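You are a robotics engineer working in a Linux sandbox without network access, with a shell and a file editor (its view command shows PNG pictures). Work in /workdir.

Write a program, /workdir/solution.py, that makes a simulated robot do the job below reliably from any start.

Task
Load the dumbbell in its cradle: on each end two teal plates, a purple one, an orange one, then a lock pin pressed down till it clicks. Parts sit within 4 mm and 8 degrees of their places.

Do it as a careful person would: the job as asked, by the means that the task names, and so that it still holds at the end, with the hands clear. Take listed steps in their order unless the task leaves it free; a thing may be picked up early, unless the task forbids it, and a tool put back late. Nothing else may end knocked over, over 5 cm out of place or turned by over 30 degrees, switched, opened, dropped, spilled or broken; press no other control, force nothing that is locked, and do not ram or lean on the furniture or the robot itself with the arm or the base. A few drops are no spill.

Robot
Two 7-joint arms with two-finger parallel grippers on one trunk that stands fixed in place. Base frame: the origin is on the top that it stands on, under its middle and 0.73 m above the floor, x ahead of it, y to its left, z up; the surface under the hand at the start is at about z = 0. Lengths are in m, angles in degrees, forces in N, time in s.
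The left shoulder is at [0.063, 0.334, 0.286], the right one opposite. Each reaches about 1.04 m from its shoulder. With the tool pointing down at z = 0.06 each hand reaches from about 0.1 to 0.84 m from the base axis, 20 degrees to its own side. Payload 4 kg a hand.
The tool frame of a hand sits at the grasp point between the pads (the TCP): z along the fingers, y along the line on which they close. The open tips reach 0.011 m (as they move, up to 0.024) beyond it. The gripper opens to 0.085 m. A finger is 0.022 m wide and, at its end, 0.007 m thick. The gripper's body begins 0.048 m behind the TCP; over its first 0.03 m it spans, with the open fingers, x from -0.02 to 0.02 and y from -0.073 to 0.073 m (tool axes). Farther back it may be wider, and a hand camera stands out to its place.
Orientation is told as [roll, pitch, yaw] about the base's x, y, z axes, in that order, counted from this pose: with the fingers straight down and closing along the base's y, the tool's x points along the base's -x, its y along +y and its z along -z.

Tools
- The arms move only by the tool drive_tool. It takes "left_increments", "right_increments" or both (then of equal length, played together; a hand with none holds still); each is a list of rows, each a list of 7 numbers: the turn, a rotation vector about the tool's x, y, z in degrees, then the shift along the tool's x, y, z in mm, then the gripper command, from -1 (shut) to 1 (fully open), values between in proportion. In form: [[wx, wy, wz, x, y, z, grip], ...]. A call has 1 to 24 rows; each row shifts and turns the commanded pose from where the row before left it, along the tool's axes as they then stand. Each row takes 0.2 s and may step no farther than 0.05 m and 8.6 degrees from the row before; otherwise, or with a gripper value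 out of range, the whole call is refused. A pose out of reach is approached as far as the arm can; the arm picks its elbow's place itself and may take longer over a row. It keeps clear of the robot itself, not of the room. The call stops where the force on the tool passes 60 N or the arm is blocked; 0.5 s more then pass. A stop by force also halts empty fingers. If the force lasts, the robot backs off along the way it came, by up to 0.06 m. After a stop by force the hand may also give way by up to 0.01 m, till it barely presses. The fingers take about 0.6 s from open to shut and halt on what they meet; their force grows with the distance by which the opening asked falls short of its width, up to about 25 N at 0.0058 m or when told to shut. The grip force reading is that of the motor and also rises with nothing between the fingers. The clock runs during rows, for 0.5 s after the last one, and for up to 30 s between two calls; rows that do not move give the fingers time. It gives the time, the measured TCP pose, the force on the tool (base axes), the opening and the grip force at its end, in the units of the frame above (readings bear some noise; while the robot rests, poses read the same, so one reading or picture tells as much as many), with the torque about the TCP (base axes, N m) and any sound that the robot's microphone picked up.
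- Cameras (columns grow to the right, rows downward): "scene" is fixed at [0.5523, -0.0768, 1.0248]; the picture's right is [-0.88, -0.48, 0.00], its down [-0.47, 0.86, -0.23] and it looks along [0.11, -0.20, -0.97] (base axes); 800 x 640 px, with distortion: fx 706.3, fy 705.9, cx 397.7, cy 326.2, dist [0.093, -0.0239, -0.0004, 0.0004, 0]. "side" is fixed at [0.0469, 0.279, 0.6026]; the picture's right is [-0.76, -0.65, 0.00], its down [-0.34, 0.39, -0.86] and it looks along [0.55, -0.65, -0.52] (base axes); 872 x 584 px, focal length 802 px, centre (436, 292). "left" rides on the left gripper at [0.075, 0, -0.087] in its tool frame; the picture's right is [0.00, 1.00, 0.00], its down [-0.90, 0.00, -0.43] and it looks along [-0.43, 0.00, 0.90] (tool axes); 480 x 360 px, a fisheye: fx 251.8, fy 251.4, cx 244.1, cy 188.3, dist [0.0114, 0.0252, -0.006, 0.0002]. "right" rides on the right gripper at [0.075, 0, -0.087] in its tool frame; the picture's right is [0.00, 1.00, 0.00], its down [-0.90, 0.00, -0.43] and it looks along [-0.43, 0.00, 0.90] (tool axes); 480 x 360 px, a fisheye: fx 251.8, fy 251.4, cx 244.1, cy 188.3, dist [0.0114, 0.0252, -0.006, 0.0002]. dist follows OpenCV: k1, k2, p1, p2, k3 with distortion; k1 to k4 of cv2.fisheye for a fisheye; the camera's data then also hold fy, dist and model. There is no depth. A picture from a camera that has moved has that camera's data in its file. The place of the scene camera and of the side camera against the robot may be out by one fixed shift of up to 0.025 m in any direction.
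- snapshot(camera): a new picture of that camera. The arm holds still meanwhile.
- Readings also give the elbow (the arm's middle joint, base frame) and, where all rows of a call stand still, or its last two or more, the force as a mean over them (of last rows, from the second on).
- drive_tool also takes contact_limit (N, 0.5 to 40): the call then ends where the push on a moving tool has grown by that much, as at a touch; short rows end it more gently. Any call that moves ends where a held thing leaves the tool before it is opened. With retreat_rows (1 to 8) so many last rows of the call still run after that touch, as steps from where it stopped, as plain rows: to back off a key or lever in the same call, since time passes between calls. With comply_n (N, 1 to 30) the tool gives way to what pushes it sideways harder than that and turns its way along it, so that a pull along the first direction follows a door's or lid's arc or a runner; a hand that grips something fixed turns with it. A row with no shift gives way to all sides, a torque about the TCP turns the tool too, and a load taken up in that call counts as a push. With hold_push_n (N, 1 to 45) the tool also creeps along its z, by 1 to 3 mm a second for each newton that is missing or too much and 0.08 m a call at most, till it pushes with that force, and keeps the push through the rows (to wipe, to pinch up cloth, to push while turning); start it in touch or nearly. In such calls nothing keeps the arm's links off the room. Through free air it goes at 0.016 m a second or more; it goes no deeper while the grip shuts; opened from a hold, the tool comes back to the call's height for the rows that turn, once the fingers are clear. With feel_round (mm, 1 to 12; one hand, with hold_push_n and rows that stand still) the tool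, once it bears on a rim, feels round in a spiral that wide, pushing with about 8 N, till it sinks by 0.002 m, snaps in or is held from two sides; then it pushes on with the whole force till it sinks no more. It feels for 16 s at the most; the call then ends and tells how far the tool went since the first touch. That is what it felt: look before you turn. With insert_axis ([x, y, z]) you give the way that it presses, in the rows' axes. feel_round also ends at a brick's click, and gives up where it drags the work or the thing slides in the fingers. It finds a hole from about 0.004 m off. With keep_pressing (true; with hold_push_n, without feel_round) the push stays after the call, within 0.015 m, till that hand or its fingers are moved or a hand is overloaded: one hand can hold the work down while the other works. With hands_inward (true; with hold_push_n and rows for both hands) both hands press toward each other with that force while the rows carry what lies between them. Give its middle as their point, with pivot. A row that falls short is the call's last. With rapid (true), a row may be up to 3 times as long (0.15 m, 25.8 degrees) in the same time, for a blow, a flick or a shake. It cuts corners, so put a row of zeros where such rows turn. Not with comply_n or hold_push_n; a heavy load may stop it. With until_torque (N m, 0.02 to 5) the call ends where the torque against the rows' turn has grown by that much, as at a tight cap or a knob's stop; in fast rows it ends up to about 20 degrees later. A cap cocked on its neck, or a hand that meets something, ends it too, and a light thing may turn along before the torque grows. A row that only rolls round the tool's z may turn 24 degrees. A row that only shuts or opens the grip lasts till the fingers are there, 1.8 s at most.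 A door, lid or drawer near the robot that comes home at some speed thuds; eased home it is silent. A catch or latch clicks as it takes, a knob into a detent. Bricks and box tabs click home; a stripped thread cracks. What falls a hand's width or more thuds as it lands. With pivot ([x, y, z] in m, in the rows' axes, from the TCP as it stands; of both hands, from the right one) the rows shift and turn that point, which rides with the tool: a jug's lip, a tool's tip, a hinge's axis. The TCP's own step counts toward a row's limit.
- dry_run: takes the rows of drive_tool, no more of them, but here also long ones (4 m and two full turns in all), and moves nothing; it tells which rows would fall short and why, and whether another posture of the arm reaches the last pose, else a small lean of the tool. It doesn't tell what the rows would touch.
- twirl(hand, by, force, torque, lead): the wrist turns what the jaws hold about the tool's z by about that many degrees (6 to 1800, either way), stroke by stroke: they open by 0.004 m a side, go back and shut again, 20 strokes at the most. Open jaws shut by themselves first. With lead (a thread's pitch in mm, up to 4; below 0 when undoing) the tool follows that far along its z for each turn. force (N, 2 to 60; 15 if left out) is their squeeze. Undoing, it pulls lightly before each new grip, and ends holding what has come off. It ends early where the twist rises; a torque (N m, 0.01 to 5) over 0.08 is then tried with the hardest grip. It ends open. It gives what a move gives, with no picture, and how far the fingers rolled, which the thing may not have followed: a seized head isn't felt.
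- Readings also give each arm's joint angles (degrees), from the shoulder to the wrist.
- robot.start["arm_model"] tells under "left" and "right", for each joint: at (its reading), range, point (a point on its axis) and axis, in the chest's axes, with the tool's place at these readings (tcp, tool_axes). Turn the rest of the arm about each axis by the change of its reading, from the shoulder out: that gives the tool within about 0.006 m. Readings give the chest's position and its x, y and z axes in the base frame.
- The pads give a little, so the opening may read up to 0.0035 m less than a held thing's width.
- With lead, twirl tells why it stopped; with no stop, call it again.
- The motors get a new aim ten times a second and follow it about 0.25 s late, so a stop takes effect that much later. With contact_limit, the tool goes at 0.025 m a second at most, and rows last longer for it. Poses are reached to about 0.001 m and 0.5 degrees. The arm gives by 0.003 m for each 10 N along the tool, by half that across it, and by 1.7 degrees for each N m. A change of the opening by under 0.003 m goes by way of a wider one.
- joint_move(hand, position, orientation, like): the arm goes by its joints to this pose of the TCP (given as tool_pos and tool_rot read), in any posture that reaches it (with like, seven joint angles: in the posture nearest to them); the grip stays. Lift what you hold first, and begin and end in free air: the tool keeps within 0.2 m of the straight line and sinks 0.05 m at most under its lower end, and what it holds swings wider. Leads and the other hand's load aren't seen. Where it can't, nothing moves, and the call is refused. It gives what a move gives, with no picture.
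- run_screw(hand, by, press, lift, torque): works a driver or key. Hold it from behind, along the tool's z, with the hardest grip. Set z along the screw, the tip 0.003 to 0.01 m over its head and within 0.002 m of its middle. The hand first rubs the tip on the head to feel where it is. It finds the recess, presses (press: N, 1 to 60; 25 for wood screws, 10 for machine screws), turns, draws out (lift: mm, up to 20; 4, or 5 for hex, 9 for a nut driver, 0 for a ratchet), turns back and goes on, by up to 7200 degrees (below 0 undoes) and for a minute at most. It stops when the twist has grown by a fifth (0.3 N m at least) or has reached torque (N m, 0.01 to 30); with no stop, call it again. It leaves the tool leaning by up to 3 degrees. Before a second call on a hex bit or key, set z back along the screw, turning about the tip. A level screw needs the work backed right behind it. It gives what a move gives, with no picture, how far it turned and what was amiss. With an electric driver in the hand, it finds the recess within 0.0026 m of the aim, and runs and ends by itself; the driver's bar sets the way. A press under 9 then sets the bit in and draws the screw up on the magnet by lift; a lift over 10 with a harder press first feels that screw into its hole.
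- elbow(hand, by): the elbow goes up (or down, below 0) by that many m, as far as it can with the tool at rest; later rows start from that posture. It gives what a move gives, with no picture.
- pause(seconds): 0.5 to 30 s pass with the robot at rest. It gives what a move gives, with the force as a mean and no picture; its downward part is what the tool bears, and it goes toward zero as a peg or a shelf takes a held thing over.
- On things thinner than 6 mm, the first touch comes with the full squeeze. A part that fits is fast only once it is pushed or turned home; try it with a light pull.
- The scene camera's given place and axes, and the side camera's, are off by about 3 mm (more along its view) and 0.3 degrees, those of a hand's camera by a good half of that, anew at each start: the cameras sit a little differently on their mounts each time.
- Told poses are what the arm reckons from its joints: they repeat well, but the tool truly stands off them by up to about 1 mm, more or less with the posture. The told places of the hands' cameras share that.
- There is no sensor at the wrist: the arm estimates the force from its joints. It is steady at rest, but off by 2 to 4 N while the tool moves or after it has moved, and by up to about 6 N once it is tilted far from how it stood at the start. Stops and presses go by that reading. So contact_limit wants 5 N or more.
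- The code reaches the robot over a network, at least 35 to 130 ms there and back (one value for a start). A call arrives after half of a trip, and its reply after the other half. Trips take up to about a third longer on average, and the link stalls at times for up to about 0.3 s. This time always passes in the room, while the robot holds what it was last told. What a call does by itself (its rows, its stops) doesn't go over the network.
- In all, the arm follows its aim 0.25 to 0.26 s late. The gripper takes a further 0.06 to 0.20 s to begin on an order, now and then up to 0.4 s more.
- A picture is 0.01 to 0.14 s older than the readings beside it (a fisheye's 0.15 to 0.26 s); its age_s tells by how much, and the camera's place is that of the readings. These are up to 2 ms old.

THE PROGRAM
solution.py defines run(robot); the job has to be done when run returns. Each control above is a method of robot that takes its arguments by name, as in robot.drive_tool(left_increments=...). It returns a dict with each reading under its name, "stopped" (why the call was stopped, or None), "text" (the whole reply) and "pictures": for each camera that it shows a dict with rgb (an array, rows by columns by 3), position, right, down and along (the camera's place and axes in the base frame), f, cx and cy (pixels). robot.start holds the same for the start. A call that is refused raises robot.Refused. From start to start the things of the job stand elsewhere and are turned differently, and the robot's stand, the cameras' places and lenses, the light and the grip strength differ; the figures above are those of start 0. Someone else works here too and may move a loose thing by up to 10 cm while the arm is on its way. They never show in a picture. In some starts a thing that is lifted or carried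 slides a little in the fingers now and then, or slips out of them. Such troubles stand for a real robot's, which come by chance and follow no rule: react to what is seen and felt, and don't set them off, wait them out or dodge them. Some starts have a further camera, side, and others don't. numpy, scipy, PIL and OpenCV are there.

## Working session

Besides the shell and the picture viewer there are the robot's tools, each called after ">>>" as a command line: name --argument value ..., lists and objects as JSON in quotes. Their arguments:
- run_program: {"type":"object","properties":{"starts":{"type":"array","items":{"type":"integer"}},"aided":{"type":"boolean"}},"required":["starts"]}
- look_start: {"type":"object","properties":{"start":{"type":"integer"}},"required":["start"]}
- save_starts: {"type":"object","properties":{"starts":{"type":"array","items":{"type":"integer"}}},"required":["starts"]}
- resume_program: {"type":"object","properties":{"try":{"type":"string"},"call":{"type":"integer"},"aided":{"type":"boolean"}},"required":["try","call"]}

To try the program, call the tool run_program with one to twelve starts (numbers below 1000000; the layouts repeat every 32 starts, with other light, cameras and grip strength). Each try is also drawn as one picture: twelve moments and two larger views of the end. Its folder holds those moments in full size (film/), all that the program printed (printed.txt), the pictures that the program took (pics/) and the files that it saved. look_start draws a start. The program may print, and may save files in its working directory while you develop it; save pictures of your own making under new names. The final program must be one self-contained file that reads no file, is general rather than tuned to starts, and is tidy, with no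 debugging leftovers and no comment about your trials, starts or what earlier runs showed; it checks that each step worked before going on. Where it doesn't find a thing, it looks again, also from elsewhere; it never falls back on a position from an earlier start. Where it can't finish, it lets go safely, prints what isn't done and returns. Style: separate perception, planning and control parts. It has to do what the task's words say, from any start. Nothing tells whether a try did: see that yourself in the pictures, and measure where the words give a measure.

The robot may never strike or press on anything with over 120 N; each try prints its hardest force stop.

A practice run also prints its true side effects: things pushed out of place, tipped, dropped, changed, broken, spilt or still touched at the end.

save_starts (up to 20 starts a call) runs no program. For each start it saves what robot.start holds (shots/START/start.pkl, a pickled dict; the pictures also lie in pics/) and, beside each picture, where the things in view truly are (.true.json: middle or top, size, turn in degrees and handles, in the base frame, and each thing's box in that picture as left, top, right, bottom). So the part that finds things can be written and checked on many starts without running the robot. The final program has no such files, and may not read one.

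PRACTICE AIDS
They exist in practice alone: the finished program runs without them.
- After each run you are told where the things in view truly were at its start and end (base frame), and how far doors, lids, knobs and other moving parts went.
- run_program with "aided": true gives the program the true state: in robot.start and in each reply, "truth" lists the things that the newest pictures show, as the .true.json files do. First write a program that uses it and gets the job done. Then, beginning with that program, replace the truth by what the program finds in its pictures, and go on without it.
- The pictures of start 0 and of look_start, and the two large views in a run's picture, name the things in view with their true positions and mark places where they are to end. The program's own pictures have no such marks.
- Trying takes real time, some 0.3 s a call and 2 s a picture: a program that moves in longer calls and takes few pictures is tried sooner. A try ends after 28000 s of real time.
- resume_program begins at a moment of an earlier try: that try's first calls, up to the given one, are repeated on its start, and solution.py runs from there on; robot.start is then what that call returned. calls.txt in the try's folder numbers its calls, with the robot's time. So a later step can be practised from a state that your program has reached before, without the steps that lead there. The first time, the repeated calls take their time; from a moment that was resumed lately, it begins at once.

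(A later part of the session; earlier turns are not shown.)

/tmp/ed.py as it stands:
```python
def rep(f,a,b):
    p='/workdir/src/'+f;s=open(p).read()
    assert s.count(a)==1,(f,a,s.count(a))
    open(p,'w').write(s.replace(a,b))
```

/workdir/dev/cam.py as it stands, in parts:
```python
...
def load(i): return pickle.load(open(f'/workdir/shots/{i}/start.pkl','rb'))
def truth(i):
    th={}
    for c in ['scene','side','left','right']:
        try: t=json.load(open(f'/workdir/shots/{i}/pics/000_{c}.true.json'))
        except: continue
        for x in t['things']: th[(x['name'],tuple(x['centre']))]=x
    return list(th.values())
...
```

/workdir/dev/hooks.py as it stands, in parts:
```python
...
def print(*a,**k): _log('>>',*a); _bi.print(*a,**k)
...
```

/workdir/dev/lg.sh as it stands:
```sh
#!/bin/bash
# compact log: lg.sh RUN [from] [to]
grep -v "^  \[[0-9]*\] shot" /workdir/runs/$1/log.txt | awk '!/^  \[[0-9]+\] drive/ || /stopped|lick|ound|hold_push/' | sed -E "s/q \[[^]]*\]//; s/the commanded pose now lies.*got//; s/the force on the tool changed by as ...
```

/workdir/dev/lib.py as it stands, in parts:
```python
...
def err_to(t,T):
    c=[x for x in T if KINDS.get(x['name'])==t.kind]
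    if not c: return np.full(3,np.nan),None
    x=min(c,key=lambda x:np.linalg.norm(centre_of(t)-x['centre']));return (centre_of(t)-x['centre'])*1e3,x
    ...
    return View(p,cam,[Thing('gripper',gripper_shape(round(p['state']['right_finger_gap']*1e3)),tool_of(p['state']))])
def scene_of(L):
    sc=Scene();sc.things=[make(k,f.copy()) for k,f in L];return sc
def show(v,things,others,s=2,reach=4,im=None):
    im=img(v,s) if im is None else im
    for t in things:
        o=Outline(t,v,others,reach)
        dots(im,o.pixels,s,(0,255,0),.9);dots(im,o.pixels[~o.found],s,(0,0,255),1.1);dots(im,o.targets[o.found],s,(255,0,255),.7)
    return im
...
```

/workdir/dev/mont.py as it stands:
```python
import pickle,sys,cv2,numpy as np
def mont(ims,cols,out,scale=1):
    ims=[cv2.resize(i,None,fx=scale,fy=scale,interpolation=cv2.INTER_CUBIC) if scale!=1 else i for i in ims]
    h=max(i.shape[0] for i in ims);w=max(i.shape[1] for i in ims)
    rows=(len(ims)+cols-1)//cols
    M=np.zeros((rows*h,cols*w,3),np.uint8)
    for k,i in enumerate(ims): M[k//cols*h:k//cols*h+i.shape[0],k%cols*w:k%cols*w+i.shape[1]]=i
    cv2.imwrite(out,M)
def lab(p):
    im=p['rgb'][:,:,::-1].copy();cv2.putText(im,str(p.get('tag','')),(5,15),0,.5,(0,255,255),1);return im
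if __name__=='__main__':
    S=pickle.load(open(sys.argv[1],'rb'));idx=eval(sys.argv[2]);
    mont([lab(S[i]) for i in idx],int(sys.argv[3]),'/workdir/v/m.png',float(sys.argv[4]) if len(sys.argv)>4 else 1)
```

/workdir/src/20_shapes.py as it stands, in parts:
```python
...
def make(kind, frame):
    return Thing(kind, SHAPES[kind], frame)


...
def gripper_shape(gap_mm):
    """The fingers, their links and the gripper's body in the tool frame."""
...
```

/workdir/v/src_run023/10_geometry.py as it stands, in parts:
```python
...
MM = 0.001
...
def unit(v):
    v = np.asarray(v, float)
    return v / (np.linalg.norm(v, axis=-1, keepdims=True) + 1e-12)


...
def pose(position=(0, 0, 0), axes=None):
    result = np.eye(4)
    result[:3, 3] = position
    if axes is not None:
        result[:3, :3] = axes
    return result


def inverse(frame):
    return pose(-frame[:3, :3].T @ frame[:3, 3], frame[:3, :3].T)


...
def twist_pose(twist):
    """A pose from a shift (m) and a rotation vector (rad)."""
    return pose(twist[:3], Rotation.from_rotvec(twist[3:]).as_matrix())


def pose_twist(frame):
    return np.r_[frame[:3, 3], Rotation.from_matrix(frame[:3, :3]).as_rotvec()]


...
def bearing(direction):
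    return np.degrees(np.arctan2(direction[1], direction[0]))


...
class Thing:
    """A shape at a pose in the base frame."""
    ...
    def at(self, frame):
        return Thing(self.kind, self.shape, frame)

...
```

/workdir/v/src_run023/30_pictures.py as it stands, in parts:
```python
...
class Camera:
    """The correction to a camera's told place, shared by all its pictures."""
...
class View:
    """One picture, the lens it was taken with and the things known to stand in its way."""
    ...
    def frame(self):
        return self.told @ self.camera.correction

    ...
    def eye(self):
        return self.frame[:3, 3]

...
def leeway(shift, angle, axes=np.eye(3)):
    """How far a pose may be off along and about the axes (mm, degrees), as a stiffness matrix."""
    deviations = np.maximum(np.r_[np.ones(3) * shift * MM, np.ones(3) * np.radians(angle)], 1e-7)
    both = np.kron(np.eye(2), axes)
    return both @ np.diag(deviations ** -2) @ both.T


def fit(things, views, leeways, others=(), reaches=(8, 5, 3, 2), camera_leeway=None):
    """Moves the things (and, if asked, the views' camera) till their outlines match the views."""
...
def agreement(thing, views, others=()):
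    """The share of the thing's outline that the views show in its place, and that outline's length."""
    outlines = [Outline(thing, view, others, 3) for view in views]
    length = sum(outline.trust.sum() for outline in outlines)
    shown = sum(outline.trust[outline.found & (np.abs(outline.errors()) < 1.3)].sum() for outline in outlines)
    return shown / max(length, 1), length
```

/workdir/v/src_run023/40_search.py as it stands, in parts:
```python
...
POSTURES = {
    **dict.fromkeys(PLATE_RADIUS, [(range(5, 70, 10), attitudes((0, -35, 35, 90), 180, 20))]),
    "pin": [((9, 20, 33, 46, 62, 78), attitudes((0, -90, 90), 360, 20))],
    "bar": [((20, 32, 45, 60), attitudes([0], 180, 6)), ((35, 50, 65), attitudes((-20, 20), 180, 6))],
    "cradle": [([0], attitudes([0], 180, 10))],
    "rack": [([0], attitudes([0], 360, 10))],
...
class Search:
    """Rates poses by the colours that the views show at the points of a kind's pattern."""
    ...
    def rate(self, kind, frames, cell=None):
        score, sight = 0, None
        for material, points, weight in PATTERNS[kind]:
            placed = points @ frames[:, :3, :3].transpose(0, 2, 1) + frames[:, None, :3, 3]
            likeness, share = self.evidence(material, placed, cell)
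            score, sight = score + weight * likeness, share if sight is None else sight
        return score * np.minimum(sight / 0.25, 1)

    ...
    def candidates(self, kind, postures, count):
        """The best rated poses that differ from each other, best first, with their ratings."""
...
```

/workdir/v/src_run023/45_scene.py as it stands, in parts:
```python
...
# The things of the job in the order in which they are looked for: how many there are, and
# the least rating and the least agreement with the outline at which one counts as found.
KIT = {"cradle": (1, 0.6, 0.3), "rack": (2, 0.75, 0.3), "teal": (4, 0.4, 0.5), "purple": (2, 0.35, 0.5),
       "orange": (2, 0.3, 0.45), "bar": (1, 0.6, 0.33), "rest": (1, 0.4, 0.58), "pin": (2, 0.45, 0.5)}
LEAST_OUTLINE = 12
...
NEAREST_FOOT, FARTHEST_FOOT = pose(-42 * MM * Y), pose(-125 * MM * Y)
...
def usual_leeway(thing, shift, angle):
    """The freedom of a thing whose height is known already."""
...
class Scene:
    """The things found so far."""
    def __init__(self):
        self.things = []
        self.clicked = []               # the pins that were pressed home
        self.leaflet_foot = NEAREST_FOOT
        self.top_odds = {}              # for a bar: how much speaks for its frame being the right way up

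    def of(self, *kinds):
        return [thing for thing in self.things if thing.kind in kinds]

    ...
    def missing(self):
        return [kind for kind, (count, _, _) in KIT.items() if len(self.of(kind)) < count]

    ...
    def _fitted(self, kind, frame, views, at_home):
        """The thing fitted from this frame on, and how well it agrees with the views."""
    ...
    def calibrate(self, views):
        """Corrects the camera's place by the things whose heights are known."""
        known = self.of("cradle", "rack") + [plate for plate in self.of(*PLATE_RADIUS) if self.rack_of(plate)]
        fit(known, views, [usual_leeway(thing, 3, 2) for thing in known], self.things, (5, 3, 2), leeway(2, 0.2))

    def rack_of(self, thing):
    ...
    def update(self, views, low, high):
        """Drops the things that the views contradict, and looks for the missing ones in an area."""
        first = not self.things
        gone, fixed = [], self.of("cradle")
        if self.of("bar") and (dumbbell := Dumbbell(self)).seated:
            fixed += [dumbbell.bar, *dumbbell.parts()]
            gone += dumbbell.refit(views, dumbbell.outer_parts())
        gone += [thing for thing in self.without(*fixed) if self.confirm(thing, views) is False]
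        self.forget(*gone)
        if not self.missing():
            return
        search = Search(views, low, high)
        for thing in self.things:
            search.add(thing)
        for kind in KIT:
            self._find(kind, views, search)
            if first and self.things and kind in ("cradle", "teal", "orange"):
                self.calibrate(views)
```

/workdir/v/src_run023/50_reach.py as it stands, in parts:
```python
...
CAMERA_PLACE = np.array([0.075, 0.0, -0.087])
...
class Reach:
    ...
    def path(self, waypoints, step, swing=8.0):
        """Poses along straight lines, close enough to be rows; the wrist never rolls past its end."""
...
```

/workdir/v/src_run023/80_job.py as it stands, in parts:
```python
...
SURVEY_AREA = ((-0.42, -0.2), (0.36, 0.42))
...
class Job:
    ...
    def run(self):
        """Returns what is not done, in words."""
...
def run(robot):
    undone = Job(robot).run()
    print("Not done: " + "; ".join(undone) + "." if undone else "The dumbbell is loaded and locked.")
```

```bash
cd /workdir; export OMP_NUM_THREADS=1 OPENBLAS_NUM_THREADS=1; cat > dev/t_cam.py <<'EOF'
# true camera offset per run: fits the camera to the true layout in the first survey's pictures
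exec(open('/workdir/dev/lib.py').read())
from PIL import Image
from multiprocessing import Pool
R=pickle.load(open('/workdir/v/truth_scenes.pkl','rb'))
def first_views(run,cam,n=6):
    out=[]
    for f in sorted(glob.glob('/workdir/runs/%s/pics/*_right.json'%run))[1:n+1]:
        p=json.load(open(f));p['rgb']=np.array(Image.open(f[:-4]+'png').convert('RGB'))
        C=np.column_stack([p['right'],p['down'],p['along']])
        Rt=Rotation.from_matrix(C@np.linalg.inv(np.column_stack([[0,1,0],[-.9,0,-.43],[-.43,0,.9]]))).as_matrix()
        out.append(View(p,cam,[Thing('gripper',gripper_shape(85),pose(np.array(p['position'])-Rt@CAMERA_PLACE,Rt))]))
    return out
def start_of(run): return int(run.split('start')[1].split('_')[0])
def true_cam(run):
    cam=Camera();V=first_views(run,cam);T=[make(k,f) for k,f in R[start_of(run)%32][0]]
    K=[t for t in T if t.kind in('cradle','rack','teal','purple','orange')]
    fit(K,V,[leeway(.3,.3) for t in K],T,(8,5,3,2),leeway(5,1))
    return cam,V,T
def one(run):
    cam,V,T=true_cam(run);tw=pose_twist(cam.correction);c=[t for t in T if t.kind=='cradle'][0]
    a=agreement(c,V,T)[0];cam.correction=np.eye(4);c2=c.at(c.frame.copy());fit([c2],V,[usual_leeway(c2,4,4)],[])
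    return run,(tw[:3]*1e3).round(1),np.degrees(tw[3:]).round(2),'cal %.2f'%a,'raw %.2f'%agreement(c2,V,[])[0]
if __name__=='__main__':
    runs=[os.path.basename(d) for r in sys.argv[1:] for d in sorted(glob.glob('/workdir/runs/%s*'%r))]
    with Pool(2) as p:
        for r in p.imap(one,runs): print(*r,flush=True)
EOF
python3 dev/t_cam.py 022 023 024
```

```text
022_start131 [-0.3 -0.3  1.6] [-0.27  0.18 -0.2 ] cal 0.84 raw 0.70
022_start136 [-0.1 -0.4  3.4] [-0.17  0.24 -0.16] cal 0.95 raw 0.69
022_start138 [-1.2 -0.6  3.9] [-0.16  0.09  0.06] cal 0.90 raw 0.79
022_start139 [ 0.9  1.5 -1.7] [-0.23  0.24 -0.23] cal 0.96 raw 0.38
022_start145 [1.7 0.  6. ] [-0.18  0.07  0.11] cal 0.35 raw 0.25
022_start146 [ 2.9 -1.6  1.9] [-0.07 -0.02 -0.18] cal 0.87 raw 0.46
022_start149 [0.1 1.4 0.4] [ 0.07  0.15 -0.01] cal 0.86 raw 0.71
022_start150 [0.4 1.8 3.5] [-0.03  0.06  0.04] cal 0.90 raw 0.56
022_start157 [ 0.8 -1.6 -0.3] [-0.21  0.04 -0.17] cal 0.95 raw 0.89
022_start158 [-0.2 -0.6  1.1] [-0.33  0.01 -0.07] cal 0.91 raw 0.74
022_start159 [ 0.5 -0.   2.9] [-0.18  0.13  0.04] cal 0.93 raw 0.78
022_start160 [ 0.7 -1.3  4.6] [-0.12 -0.01 -0.35] cal 0.93 raw 0.67
023_start224 [-0.7  1.3 -0.7] [-0.07  0.21 -0.04] cal 0.93 raw 0.57
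023_start225 [-0.8  2.1  3.1] [ 0.02 -0.08  0.06] cal 0.89 raw 0.58
023_start226 [ 2.4  1.1 -2.9] [ 0.15  0.09 -0.08] cal 0.87 raw 0.48
023_start227 [-0.2  0.6  2.6] [-0.1   0.22 -0.06] cal 0.82 raw 0.66
023_start228 [ 0.8  0.4 -2.5] [-0.1   0.11  0.06] cal 0.91 raw 0.56
023_start229 [ 0.6 -0.  -2.3] [-0.06  0.05 -0.1 ] cal 0.92 raw 0.77
023_start230 [ 1.  -0.4  3.4] [-0.17  0.22 -0.08] cal 0.97 raw 0.60
023_start231 [ 1.3  0.1 -3.7] [-0.34  0.09  0.1 ] cal 0.95 raw 0.44
023_start232 [ 1.4 -1.8 -0.5] [-0.02 -0.   -0.09] cal 0.95 raw 0.68
023_start233 [ 2.3 -0.8 -0.1] [-0.25 -0.02 -0.08] cal 0.90 raw 0.57
023_start234 [ 1.1 -0.4 -1. ] [-0.3   0.22  0.08] cal 0.84 raw 0.39
023_start235 [ 1.3 -0.2  1.8] [-0.32  0.21  0.1 ] cal 0.95 raw 0.53
024_start224 [-0.8  1.4 -0.6] [-0.06  0.22 -0.04] cal 0.90 raw 0.55
024_start227 [-0.   1.2  2.7] [ 0.01  0.17 -0.04] cal 0.78 raw 0.63
024_start231 [ 1.3 -0.  -4. ] [-0.37  0.09  0.1 ] cal 0.96 raw 0.42
024_start236 [1.  0.3 2.8] [ 0.06  0.13 -0.14] cal 0.91 raw 0.57
024_start237 [ 1.2  2.2 -0.6] [ 0.12 -0.01  0.11] cal 0.85 raw 0.60
024_start238 [ 1.8 -2.3  0.8] [-0.31 -0.05  0.01] cal 0.82 raw 0.68
024_start239 [-0.1 -0.9 -0.7] [-0.23  0.12 -0.12] cal 0.82 raw 0.74
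024_start240 [ 0.5 -0.1  0.8] [-0.09  0.05 -0.03] cal 0.93 raw 0.86
024_start241 [ 3.5  0.3 -3.8] [-0.39 -0.08  0.18] cal 0.35 raw 0.21
024_start242 [ 0.9 -0.7  0.4] [-0.02  0.22 -0.23] cal 0.90 raw 0.58
024_start243 [-1.2 -0.6  6.6] [-0.17  0.05  0.14] cal 0.89 raw 0.55
024_start244 [-0.6  1.   3.6] [0.05 0.02 0.13] cal 0.95 raw 0.86
```

```bash
cd /workdir; export OMP_NUM_THREADS=1 OPENBLAS_NUM_THREADS=1; python3 - <<'EOF'
__name__='x'
exec(open('/workdir/dev/t_cam.py').read())
cam,V,T=true_cam('024_start241')
for t in T: print(t.kind,(t.position*1e3).round(),round(bearing(t.axis),1),'%.2f/%d'%agreement(t,V,T))
ims=[show(V[i],T,T,2) for i in (0,1,2,4)]
cv2.imwrite('/workdir/v/a.png',cv2.resize(np.vstack([np.hstack(ims[:2]),np.hstack(ims[2:])]),None,fx=.85,fy=.85,interpolation=cv2.INTER_AREA))
EOF
```

```text
cradle [ 522. -416.   -0.] -0.1 0.35/707
bar [ 545. -269.   25.] -95.0 0.45/696
teal [ 301. -233.   54.] -4.0 0.98/211
teal [ 391. -240.   54.] -4.1 0.95/314
teal [ 707. -241.   54.] 18.1 0.93/303
teal [ 835. -199.   54.] 18.1 0.97/119
purple [ 346. -236.   44.] -4.0 0.92/164
purple [ 750. -227.   44.] 18.0 0.88/150
orange [ 257. -229.   37.] -4.0 0.76/59
orange [ 792. -213.   37.] 18.0 0.65/88
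pin [ 392. -341.   34.] -180.0 0.93/117
pin [ 611. -383.   21.] -39.0 0.84/125
rest [ 538. -305.    0.] -179.0 0.80/556
rack [ 346. -237.   -0.] -4.4 0.79/587
rack [ 750. -227.   -0.] -161.7 0.80/557
```

View /workdir/v/a.png

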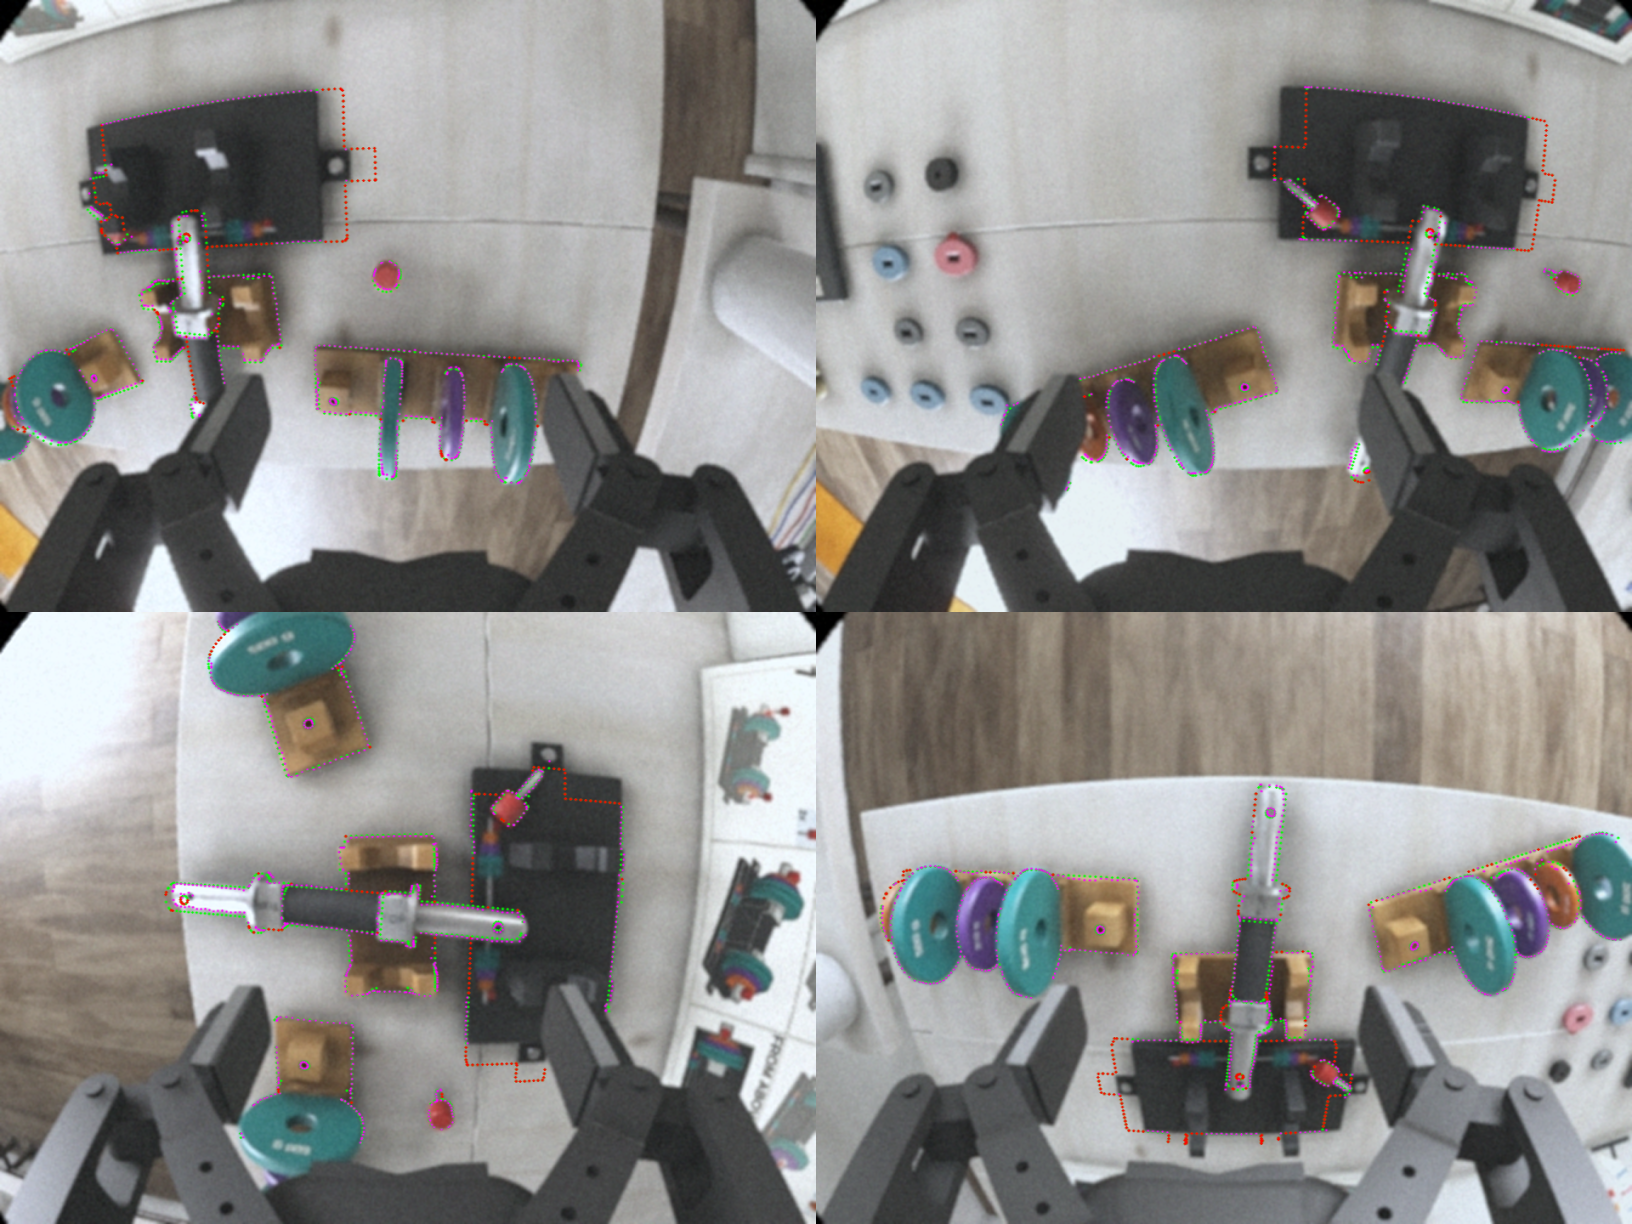

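```bash
cd /workdir; export OMP_NUM_THREADS=1 OPENBLAS_NUM_THREADS=1; python3 - <<'EOF'
__name__='x'
exec(open('/workdir/dev/t_cam.py').read())
cam=Camera();V=first_views('024_start241',cam)
c=np.array([.54,-.415]);S=Search(V,*[c+x for x in SURVEY_AREA])
for kind in ('cradle','rack','bar','rest'):
  for fr,r in S.candidates(kind,POSTURES[kind][0],12)[:4]:
    t,sh,_=Scene()._fitted(kind,fr,V,False)
    print(kind,(fr[:3,3]*1e3).round(),round(bearing(fr[:3,0])),'r %.2f'%r,(t.position*1e3).round(),round(bearing(t.axis),1),'a %.2f'%sh)
print(S.rate('cradle',pose([.54,-.415,0])[None]))
t=make('cradle',pose([.54,-.415,0]));fit([t],V,[usual_leeway(t,4,4)],[]);print(t.position,agreement(t,V,[]))
fit([t],V,[usual_leeway(t,4,4)],[],camera_leeway=leeway(3,.3));print(t.position,agreement(t,V,[]),pose_twist(cam.correction))
EOF
grep -n "SURVEY" runs/024_start241/log.txt | cut -c1-90 | head -30; grep -c SURVEY runs/024_start241/log.txt
```

```text
cradle [ 541. -413.    0.] 0 r 0.75 [ 539. -416.   -0.] 0.4 a 0.27
cradle [ 505. -371.    0.] 64 r 0.45 [ 505. -367.   -0.] 63.9 a 0.08
cradle [ 494. -463.    0.] 88 r 0.42 [ 495. -457.    0.] 88.1 a 0.14
cradle [ 500. -413.    0.] 3 r 0.42 [ 503. -415.   -0.] 2.7 a 0.12
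rack [ 745. -225.    0.] -161 r 1.34 [ 748. -227.   -0.] -162.9 a 0.25
rack [ 349. -240.    0.] -3 r 1.28 [ 348. -237.   -0.] -4.3 a 0.19
rack [ 762. -223.    0.] -164 r 1.18 [ 762. -222.    0.] -163.1 a 0.16
rack [ 788. -215.    0.] 16 r 0.94 [ 788. -215.    0.] 17.9 a 0.12
bar [ 545. -267.   23.] 86 r 0.95 [ 544. -268.   19.] 86.0 a 0.00
bar [ 535. -429.   28.] 87 r 0.94 [ 535. -426.   29.] 86.5 a 0.26
bar [ 522. -420.   34.] 78 r 0.87 [ 520. -424.   34.] 77.8 a 0.28
bar [ 555. -427.   20.] 102 r 0.85 [ 556. -424.   21.] 101.4 a 0.00
rest [ 537. -301.    0.] 0 r 0.58 [ 539. -304.    0.] -1.1 a 0.35
rest [ 695. -242.    0.] 18 r 0.48 [ 695. -244.   -0.] 17.3 a 0.19
rest [ 407. -242.    0.] 1 r 0.43 [ 403. -241.   -0.] -3.7 a 0.18
rest [ 679. -274.    0.] 108 r 0.43 [ 682. -276.    0.] 108.4 a 0.18
[0.69975551]
[ 5.39268538e-01 -4.16267367e-01 -6.26373905e-12] (np.float64(0.3108108108108108), np.float64(814.0))
[ 5.40064685e-01 -4.15583002e-01 -1.43867608e-11] (np.float64(0.8338278931750742), np.float64(674.0)) [ 0.00422313  0.00293406 -0.0041148   0.00053408 -0.00261781  0.00242099]
27:SURVEY missing ['cradle', 'rack', 'orange', 'bar', 'rest', 'pin'] teal [389, -239, 50] 
55:SURVEY missing ['cradle', 'rack', 'orange', 'bar', 'rest'] teal [390, -240, 50]  | teal
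90:SURVEY missing ['rack', 'teal', 'purple', 'orange', 'bar', 'rest'] teal [837, -194, 52]
119:SURVEY missing ['rack', 'teal', 'orange', 'bar', 'rest', 'pin'] purple [746, -226, 39]
153:SURVEY missing ['rack', 'teal', 'purple', 'orange', 'bar', 'rest', 'pin'] cradle [542,
180:SURVEY missing ['rack', 'orange', 'bar', 'rest', 'pin'] cradle [542, -415, 0]  | teal 
212:SURVEY missing ['rack', 'orange', 'rest', 'pin'] cradle [542, -415, 0]  | teal [833, -
246:SURVEY missing ['rack', 'teal', 'orange', 'rest'] cradle [542, -415, 0]  | teal [832, 
296:SURVEY missing ['rack', 'teal', 'orange', 'rest', 'pin'] cradle [542, -415, 0]  | teal
322:SURVEY missing ['rack', 'teal', 'orange', 'rest', 'pin'] cradle [542, -415, 0]  | teal
355:SURVEY missing ['rack', 'orange', 'rest'] cradle [542, -415, 0]  | teal [833, -199, 49
390:SURVEY missing ['rack', 'teal', 'orange', 'rest', 'pin'] cradle [542, -415, 0]  | teal
430:SURVEY missing ['rack', 'teal', 'rest', 'pin'] cradle [542, -415, 0]  | teal [832, -19
456:SURVEY missing ['rack', 'rest', 'pin'] cradle [542, -415, 0]  | teal [832, -198, 49]  
490:SURVEY missing ['rack', 'teal', 'orange', 'rest', 'pin'] cradle [542, -415, 0]  | teal
521:SURVEY missing ['rack', 'orange', 'rest', 'pin'] cradle [542, -415, 0]  | teal [832, -
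564:SURVEY missing ['rack', 'orange', 'rest'] cradle [542, -415, 0]  | teal [832, -199, 49
594:SURVEY missing ['rack', 'orange', 'rest', 'pin'] cradle [542, -415, 0]  | teal [832, -
629:SURVEY missing ['rack', 'teal', 'orange', 'rest'] cradle [542, -415, 0]  | teal [832, 
662:SURVEY missing ['rack', 'teal', 'purple', 'rest'] cradle [542, -415, 0]  | teal [832, 
796:SURVEY missing ['rack', 'teal', 'purple', 'orange', 'rest'] cradle [542, -415, 0]  | t
822:SURVEY missing ['rack', 'teal', 'orange', 'rest'] cradle [542, -415, 0]  | teal [833, 
855:SURVEY missing ['rack', 'teal', 'orange', 'rest', 'pin'] cradle [542, -415, 0]  | teal
887:SURVEY missing ['rack', 'teal', 'orange', 'rest', 'pin'] cradle [542, -415, 0]  | teal
956:SURVEY missing ['rack', 'orange', 'rest'] cradle [542, -415, 0]  | teal [832, -198, 49
983:SURVEY missing ['rack', 'teal', 'orange', 'rest'] cradle [542, -415, 0]  | teal [832, 
1016:SURVEY missing ['rack', 'teal', 'orange', 'rest', 'pin'] cradle [542, -415, 0]  | tea
1047:SURVEY missing ['rack', 'rest', 'pin'] cradle [542, -415, 0]  | teal [832, -198, 49] 
1123:SURVEY missing ['rack', 'rest', 'pin'] cradle [542, -413, 0]  | teal [832, -199, 49] 
1153:SURVEY missing ['rack', 'teal', 'rest', 'pin'] cradle [542, -413, 0]  | teal [832, -1
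100
```

```bash
cd /workdir; export OMP_NUM_THREADS=1 OPENBLAS_NUM_THREADS=1; cat > /tmp/e.py <<'EOF'
exec(open('/workdir/dev/ed.py').read())
rep('45_scene.py', '''# the least rating and the least agreement with the outline at which one counts as found.
KIT = {"cradle": (1, 0.6, 0.3), "rack"''', '''# the least rating and the least agreement with the outline at which one counts as found.
# The cradle is found before the camera is calibrated, so its outline need not agree.
KIT = {"cradle": (1, 0.55, 0.0), "rack"''')
rep('45_scene.py', '''        self.leaflet_foot = NEAREST_FOOT
''', '''        self.calibrated = False
        self.leaflet_foot = NEAREST_FOOT
''')
rep('45_scene.py', '''        """Corrects the camera's place by the things whose heights are known."""
''', '''        """Corrects the camera's place by the things whose heights are known; for good once they are many."""
''')
rep('45_scene.py', '''        fit(known, views, [usual_leeway(thing, 3, 2) for thing in known], self.things, (5, 3, 2), leeway(2, 0.2))
''', '''        fit(known, views, [usual_leeway(thing, 3, 2) for thing in known], self.things, camera_leeway=leeway(2, 0.2))
        self.calibrated = len(known) > 8
''')
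rep('45_scene.py', '''        first = not self.things
''', '''        calibrating = not self.calibrated
''')
rep('45_scene.py', '''            if first and self.things and kind in ("cradle", "teal", "orange"):
''', '''            if calibrating and self.of("cradle") and kind in ("cradle", "teal", "orange"):
''')
EOF
python3 /tmp/e.py
sed -i 's/^def scene_of(L):/def scene_of(L):/; s/    sc=Scene();sc.things=\[make(k,f.copy()) for k,f in L\];return sc/    sc=Scene();sc.calibrated=True;sc.things=[make(k,f.copy()) for k,f in L];return sc/' dev/lib.py
cat > dev/t_cam2.py <<'EOF'
# first survey with exaggerated camera offsets
_n=__name__;__name__='x'
exec(open('/workdir/dev/t_cam.py').read())
__name__=_n
import time
def survey(run,off):
    cam=Camera();V=first_views(run,cam)
    for v in V: v.told=v.told@off
    c=[f for k,f in R[start_of(run)%32][0] if k=='cradle'][0][:2,3]
    sc=Scene();sc.update(V,*[c+x for x in SURVEY_AREA])
    return sc,off@cam.correction
def one(a):
    run,n=a;T=truth(start_of(run)%32);t0=time.time();out=[]
    sc,ref=survey(run,np.eye(4));rng=np.random.default_rng(start_of(run))
    def line(sc,corr,tag):
        e=[(np.linalg.norm(err_to(t,T)[0]),t.kind) for t in sc.things if t.kind not in('cradle','rack')]
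        d=pose_twist(inverse(ref)@corr)
        return '%s miss %s worst %.1f %s dcam %.1f/%.2f'%(tag,sc.missing() or '-',*max(e,default=(0,'')),np.linalg.norm(d[:3])*1e3,np.degrees(np.linalg.norm(d[3:])))
    out.append(line(sc,ref,'own %s'%(ref[:3,3]*1e3).round(1)))
    for i in range(n):
        w=np.r_[unit(rng.normal(size=3))*[6,6,10]*MM,unit(rng.normal(size=3))*np.radians(.6)]
        sc,corr=survey(run,ref@inverse(twist_pose(w)));out.append(line(sc,corr,'%s'%(w[:3]*1e3).round()))
    return run[-3:]+' '+' | '.join(out)
if __name__=='__main__':
    runs=[os.path.basename(d) for r in sys.argv[2:] for d in sorted(glob.glob('/workdir/runs/%s*'%r))]
    with Pool(2) as p:
        for r in p.imap(one,[(r,int(sys.argv[1])) for r in runs]): print(r,flush=True)
EOF
time timeout 560 python3 dev/t_cam2.py 2 024_start241 022_start145 024_start23 024_start242 024_start243 024_start244 023_start234 023_start226
```

```text
241 own [ 3.8  2.3 -4.3] miss - worst 1.5 pin dcam 0.0/0.00 | [-4.  4.  5.] miss - worst 1.3 pin dcam 0.1/0.02 | [ 3. -5. -3.] miss - worst 1.5 pin dcam 0.1/0.01
145 own [ 1.8 -0.2  5.8] miss - worst 1.4 pin dcam 0.0/0.00 | [-3.  0. -8.] miss - worst 1.8 pin dcam 0.0/0.00 | [ 3.  3. -7.] miss - worst 1.3 pin dcam 0.1/0.02
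231 own [ 1.5  0.7 -4.4] miss - worst 0.9 purple dcam 0.0/0.00 | [-1.  6.  0.] miss - worst 0.9 purple dcam 0.2/0.03 | [ -1.   1. -10.] miss - worst 0.9 purple dcam 0.0/0.00
236 own [0.6 0.  2.4] miss - worst 1.7 pin dcam 0.0/0.00 | [2. 5. 2.] miss - worst 1.6 pin dcam 0.1/0.01 | [-5. -4.  3.] miss - worst 1.7 pin dcam 0.0/0.00
237 own [ 1.   2.1 -0.9] miss - worst 1.4 purple dcam 0.0/0.00 | [-4.  2.  7.] miss - worst 1.4 purple dcam 0.1/0.02 | [-1.  6.  3.] miss - worst 1.4 purple dcam 0.0/0.01
238 own [ 2.2 -1.6  0.5] miss - worst 1.5 orange dcam 0.0/0.00 | [ 2. -5.  4.] miss - worst 1.5 orange dcam 0.0/0.00 | [ 1.  6. -3.] miss - worst 1.5 orange dcam 0.0/0.00
239 own [-0.  -0.6 -1. ] miss - worst 1.4 bar dcam 0.0/0.00 | [-0. -5.  6.] miss - worst 1.4 bar dcam 0.0/0.00 | [-5. -2.  3.] miss - worst 1.7 bar dcam 0.0/0.00
242 own [ 1.2 -0.3  0.3] miss - worst 1.5 orange dcam 0.0/0.00 | [-3. -5.  1.] miss - worst 1.4 orange dcam 0.0/0.00 | [4. 4. 1.] miss - worst 1.4 orange dcam 0.0/0.01
243 own [-0.8  0.1  6.4] miss - worst 1.4 pin dcam 0.0/0.00 | [-4.  0.  8.] miss - worst 1.4 pin dcam 0.0/0.00 | [ 2.  1. -9.] miss - worst 1.4 pin dcam 0.1/0.01
244 own [-0.5  1.4  3. ] miss - worst 1.4 purple dcam 0.0/0.00 | [-1.  2. -9.] miss - worst 1.4 purple dcam 0.0/0.01 | [ 4. -1.  7.] miss - worst 1.4 purple dcam 0.0/0.00
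234 own [ 1.1  0.4 -1.6] miss - worst 2.1 bar dcam 0.0/0.00 | [3. 4. 5.] miss - worst 1.8 bar dcam 0.1/0.01 | [-5. -3.  5.] miss - worst 1.4 pin dcam 0.0/0.00
226 own [ 2.3  0.9 -3.1] miss - worst 1.3 orange dcam 0.0/0.00 | [ 2.  4. -6.] miss - worst 1.3 orange dcam 0.0/0.00 | [-4.  3.  5.] miss - worst 1.3 orange dcam 0.1/0.02
real	4m58.938s
user	9m34.021s
sys	0m8.233s
```

```bash
cd /workdir; diff -r v/src_run023 src | grep -c '^[<>]'; for s in 224 231 240 244 238; do echo "== $s"; W=170 dev/lg.sh 024_start$s | grep -B7 ">> Setback" | grep -v "^SURVEY" | cut -c1-170; done
```

```text
21
== 224
    feel short -0.9
    feel short 4.6
 c bar True a0.79/69 moved [-0.5,-0.2,-0.0] 0.0deg err [-0.9,0.0,-0.0] tilt 0
 c teal True a1.00/65 moved [-0.7,-0.0,0.0] 0.2deg err [-0.8,0.0,-0.0] tilt 90
STEP Transfer teal [824.6,-220.0,54.3] -> bar y266 l30|y270 l0 short 22 cost 2.5 cpu 36
  [166] elbow 0 {'hand': 'right','by': 0.2} t 311.5 [808.4,-273.2,146.3] [6.7,29.6,-91.8] F [0.3,0.1,0.2] gap 40.3 0.1  
 c teal True a0.91/99 moved [0.7,4.3,0.0] 0.9deg err [0.3,0.3,0.4] tilt 90
>> Setback: the teal plate lies too badly for this grip.
== 231
STEP Stroke teal [622.1,-415.6,58.0]  cpu 28
    feel short -0.7
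    feel short 2.8
 c bar True a0.77/66 moved [-3.3,0.1,-0.0] 0.0deg err [-0.3,-0.5,-0.0] tilt 0
 c teal True a0.86/85 moved [1.1,-0.0,0.0] 0.4deg err [-0.5,-0.5,0.0] tilt 90
STEP Transfer teal [271.5,-300.2,54.6] -> bar y99 l30|y270 l0 short 21 cost 0.0 cpu 28
 c teal True a0.76/99 moved [-0.7,0.0,-0.0] 0.4deg err [-0.2,-0.2,0.6] tilt 90
>> Setback: the teal plate lies too badly for this grip.
== 240
 c teal True a0.97/101 moved [-0.8,-0.0,-0.0] 0.5deg err [-0.6,0.1,-0.0] tilt 90
STEP Transfer teal [695.3,-225.7,54.8] -> bar y270 l0|y270 l0 short 19 cost 0.0 cpu 34
 c teal True a1.00/101 moved [0.0,1.2,-0.0] 0.2deg err [0.3,0.5,0.8] tilt 90
    feel short -1.3
 c teal True a0.96/101 moved [0.6,1.1,1.2] 0.3deg err [0.2,1.1,1.1] tilt 90
 c rack True a0.63/185 moved [-0.0,-1.7,0.0] 1.3deg err [0.4,-1.3,0.0] tilt 0
  [105] drive 16  t 200.6 [686.2,-368.5,116.6] [0.2,0.0,-90.0] F [-0.7,0.3,2.2] gap 0.0 18.4  stopped in row 14 : the held thing left the tool; the commanded pose is now 
>> Setback: the right arm was stopped: stopped in row 14 : the held thing left the tool; the commanded pose is now the measured one.
--
STEP Transfer orange [755.5,-228.2,37.6] -> bar y277 l0|y270 l0 short 21 cost 0.0 cpu 51
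 c orange True a0.52/66 moved [-0.5,1.9,-0.0] 3.2deg err [-3.0,-0.3,-0.4] tilt 90
    feel short -0.1
 c orange True a0.49/55 moved [0.6,-0.4,-2.9] 0.2deg err [0.1,-1.5,-2.5] tilt 90
 c rack False a0.10/266 moved [0.0,0.0,0.0] 0.0deg err [3.0,7.3,-0.0] tilt 0
  [288] drive 6 {'contact_limit': 10} t 523.2 [755.6,-226.4,85.8] [0.0,-0.1,-79.8] F [-0.3,-0.1,2.2] gap 7.9 25.0  stopped in row 6 : CONTACT;  
    feel short 9.2
>> Setback: the rack came along with the orange plate.
== 244
    feel short 1.4
 c bar True a0.89/49 moved [-0.0,-0.4,-0.0] 0.0deg err [-1.0,-0.6,0.0] tilt 0
 c orange True a0.73/37 moved [-0.0,-0.0,-0.0] 0.1deg err [-1.1,-0.4,0.0] tilt 90
STEP Transfer orange [760.0,-311.1,37.7] -> bar y271 l0|y270 l0 short 21 cost 0.0 cpu 38
 c orange True a0.55/73 moved [-1.3,-0.2,0.0] 4.7deg err [-1.3,-0.3,0.7] tilt 90
    feel short -0.1
 c orange False a0.19/54 moved [0.0,0.0,0.0] 0.0deg err [-0.4,-0.6,-0.6] tilt 90
>> Setback: the orange plate is not in the fingers as it should be.
== 238
 c teal True a0.99/88 moved [0.7,-0.0,0.0] 0.5deg err [-0.0,-1.2,0.0] tilt 90
STEP Transfer teal [271.9,-214.2,54.4] -> bar y270 l20|y270 l0 short 21 cost 0.0 cpu 30
 c teal True a1.00/101 moved [0.2,0.6,0.0] 0.4deg err [1.1,0.3,0.4] tilt 90
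    feel short -0.1
 c teal True a0.98/98 moved [0.1,0.1,0.6] 0.3deg err [1.5,0.9,0.5] tilt 90
 c rack True a0.74/241 moved [0.3,0.4,-0.0] 0.0deg err [1.0,-0.6,-0.0] tilt 0
  [142] drive 24  t 266.7 [284.4,-357.3,124.8] [-5.1,-10.1,-89.5] F [-1.1,-0.7,1.3] gap 0.0 19.3  stopped in row 16 : the held thing left the tool; the commanded pose is 
>> Setback: the right arm was stopped: stopped in row 16 : the held thing left the tool; the commanded pose is now the measured one.
--
    feel short 2.5
 c bar True a0.82/50 moved [-1.3,0.0,-0.0] 0.0deg err [-0.4,-1.4,0.0] tilt 0
 c orange True a0.85/34 moved [0.1,-0.0,-0.0] 0.1deg err [-0.3,-1.3,-0.0] tilt 90
STEP Transfer orange [766.7,-233.5,37.7] -> bar y264 l10|y270 l0 short 21 cost 0.0 cpu 45
 c orange True a0.74/66 moved [0.5,3.6,-0.0] 0.3deg err [0.2,-0.9,-0.3] tilt 90
    feel short -0.9
 c orange False a0.23/48 moved [0.0,0.0,0.0] 0.0deg err [25.1,-0.5,44.4] tilt 180
>> Setback: the orange plate is not in the fingers as it should be.
```

```bash
cd /workdir; export OMP_NUM_THREADS=1 OPENBLAS_NUM_THREADS=1; cat dev/v10.py; grep -n "shot\|orange\|rack\|>>" runs/024_start244/log.txt | grep -A14 "STEP Transfer orange \[760" | cut -c1-150;  grep -n "shot\|orange\|rack\|>>" runs/024_start240/log.txt | grep -A8 "STEP Transfer orange \[755" | cut -c1-150
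```

```text
# v10.py RUN shots... : zoomed crops round the held/confirmed thing, raw | overlay (state AFTER the first confirm of that shot)
exec(open('/workdir/dev/lib.py').read())
run=sys.argv[1];S=run_shots(run);N=notes(run);ims=[];H=int(os.environ.get('H',70));s=int(os.environ.get('S',3))
for a in sys.argv[2:]:
    i=int(a);k=[j for j,n in enumerate(N) if n[0]=='confirm' and n[1]==i+1][0]
    n=N[k];idx=n[4];sc=scene_of(N[min(k+1,len(N)-1)][2] if len(N[min(k+1,len(N)-1)][2])==len(n[2]) else n[2]);v=view_of(S[i],n[3]);t=sc.things[idx]
    t=t if np.linalg.norm(t.position-n[2][idx][1][:3,3])<.02 else make(t.kind,n[2][idx][1]);c=v.project(t.position[None])[0];x0,y0=int(np.clip(c[0]-H,0,480-2*H))*s,int(np.clip(c[1]-H,0,360-2*H))*s
    raw=(255*(img(v,s)/255.)**.7).astype(np.uint8);ov=show(v,[t],sc.things,s,im=raw.copy())
    im=np.vstack([x[y0:y0+2*H*s,x0:x0+2*H*s] for x in (raw,ov)]).copy();cv2.putText(im,a,(5,20),0,.6,(0,0,255),2);ims.append(im)
cv2.imwrite('/workdir/v/a.png',np.hstack(ims))
411:STEP Transfer orange [760.0, -311.1, 37.7] -> bar y271 l0|y270 l0 short 21 cost 0.0 cpu 38
415:  [277] shot 59 right
416:    confirm orange True a0.55/73 moved [-1.3, -0.2, 0.0] 4.7deg err [-1.3, -0.3, 0.7] tilt 90
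421:  [281] shot 60 right
422:    confirm orange False a0.19/54 moved [0.0, 0.0, 0.0] 0.0deg err [-0.4, -0.6, -0.6] tilt 90
423:>> Setback: the orange plate is not in the fingers as it should be.
426:  [284] shot 61 right
427:    confirm orange True a1.00/53 moved [0.2, -0.7, -0.3] 0.1deg err [0.5, -1.7, -0.4] tilt 91
433:  [289] shot 62 right
434:    confirm orange True a1.00/71 moved [0.3, 2.6, -0.0] 0.3deg err [-0.4, -1.2, -0.4] tilt 90
438:  [293] shot 63 right
442:  [297] shot 64 right
445:  [300] shot 65 right
450:  [305] shot 66 right
454:  [309] shot 67 right
437:STEP Transfer orange [755.5, -228.2, 37.6] -> bar y277 l0|y270 l0 short 21 cost 0.0 cpu 51
441:  [283] shot 64 right
442:    confirm orange True a0.52/66 moved [-0.5, 1.9, -0.0] 3.2deg err [-3.0, -0.3, -0.4] tilt 90
447:  [287] shot 65 right
448:    confirm orange True a0.49/55 moved [0.6, -0.4, -2.9] 0.2deg err [0.1, -1.5, -2.5] tilt 90
449:    confirm rack False a0.10/266 moved [0.0, 0.0, 0.0] 0.0deg err [3.0, 7.3, -0.0] tilt 0
454:>> Setback: the rack came along with the orange plate.
461:  [297] shot 66 right
465:  [301] shot 67 right
```

```bash
cd /workdir; export OMP_NUM_THREADS=1 OPENBLAS_NUM_THREADS=1; H=60 python3 dev/v10.py 024_start244 59 60; cp v/a.png v/b.png; H=60 python3 dev/v10.py 024_start240 64 65; python3 -c "
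import cv2,numpy as np
cv2.imwrite('/workdir/v/a.png',np.hstack([cv2.imread('/workdir/v/b.png'),cv2.imread('/workdir/v/a.png')]))"
```

```text
(no output)
```

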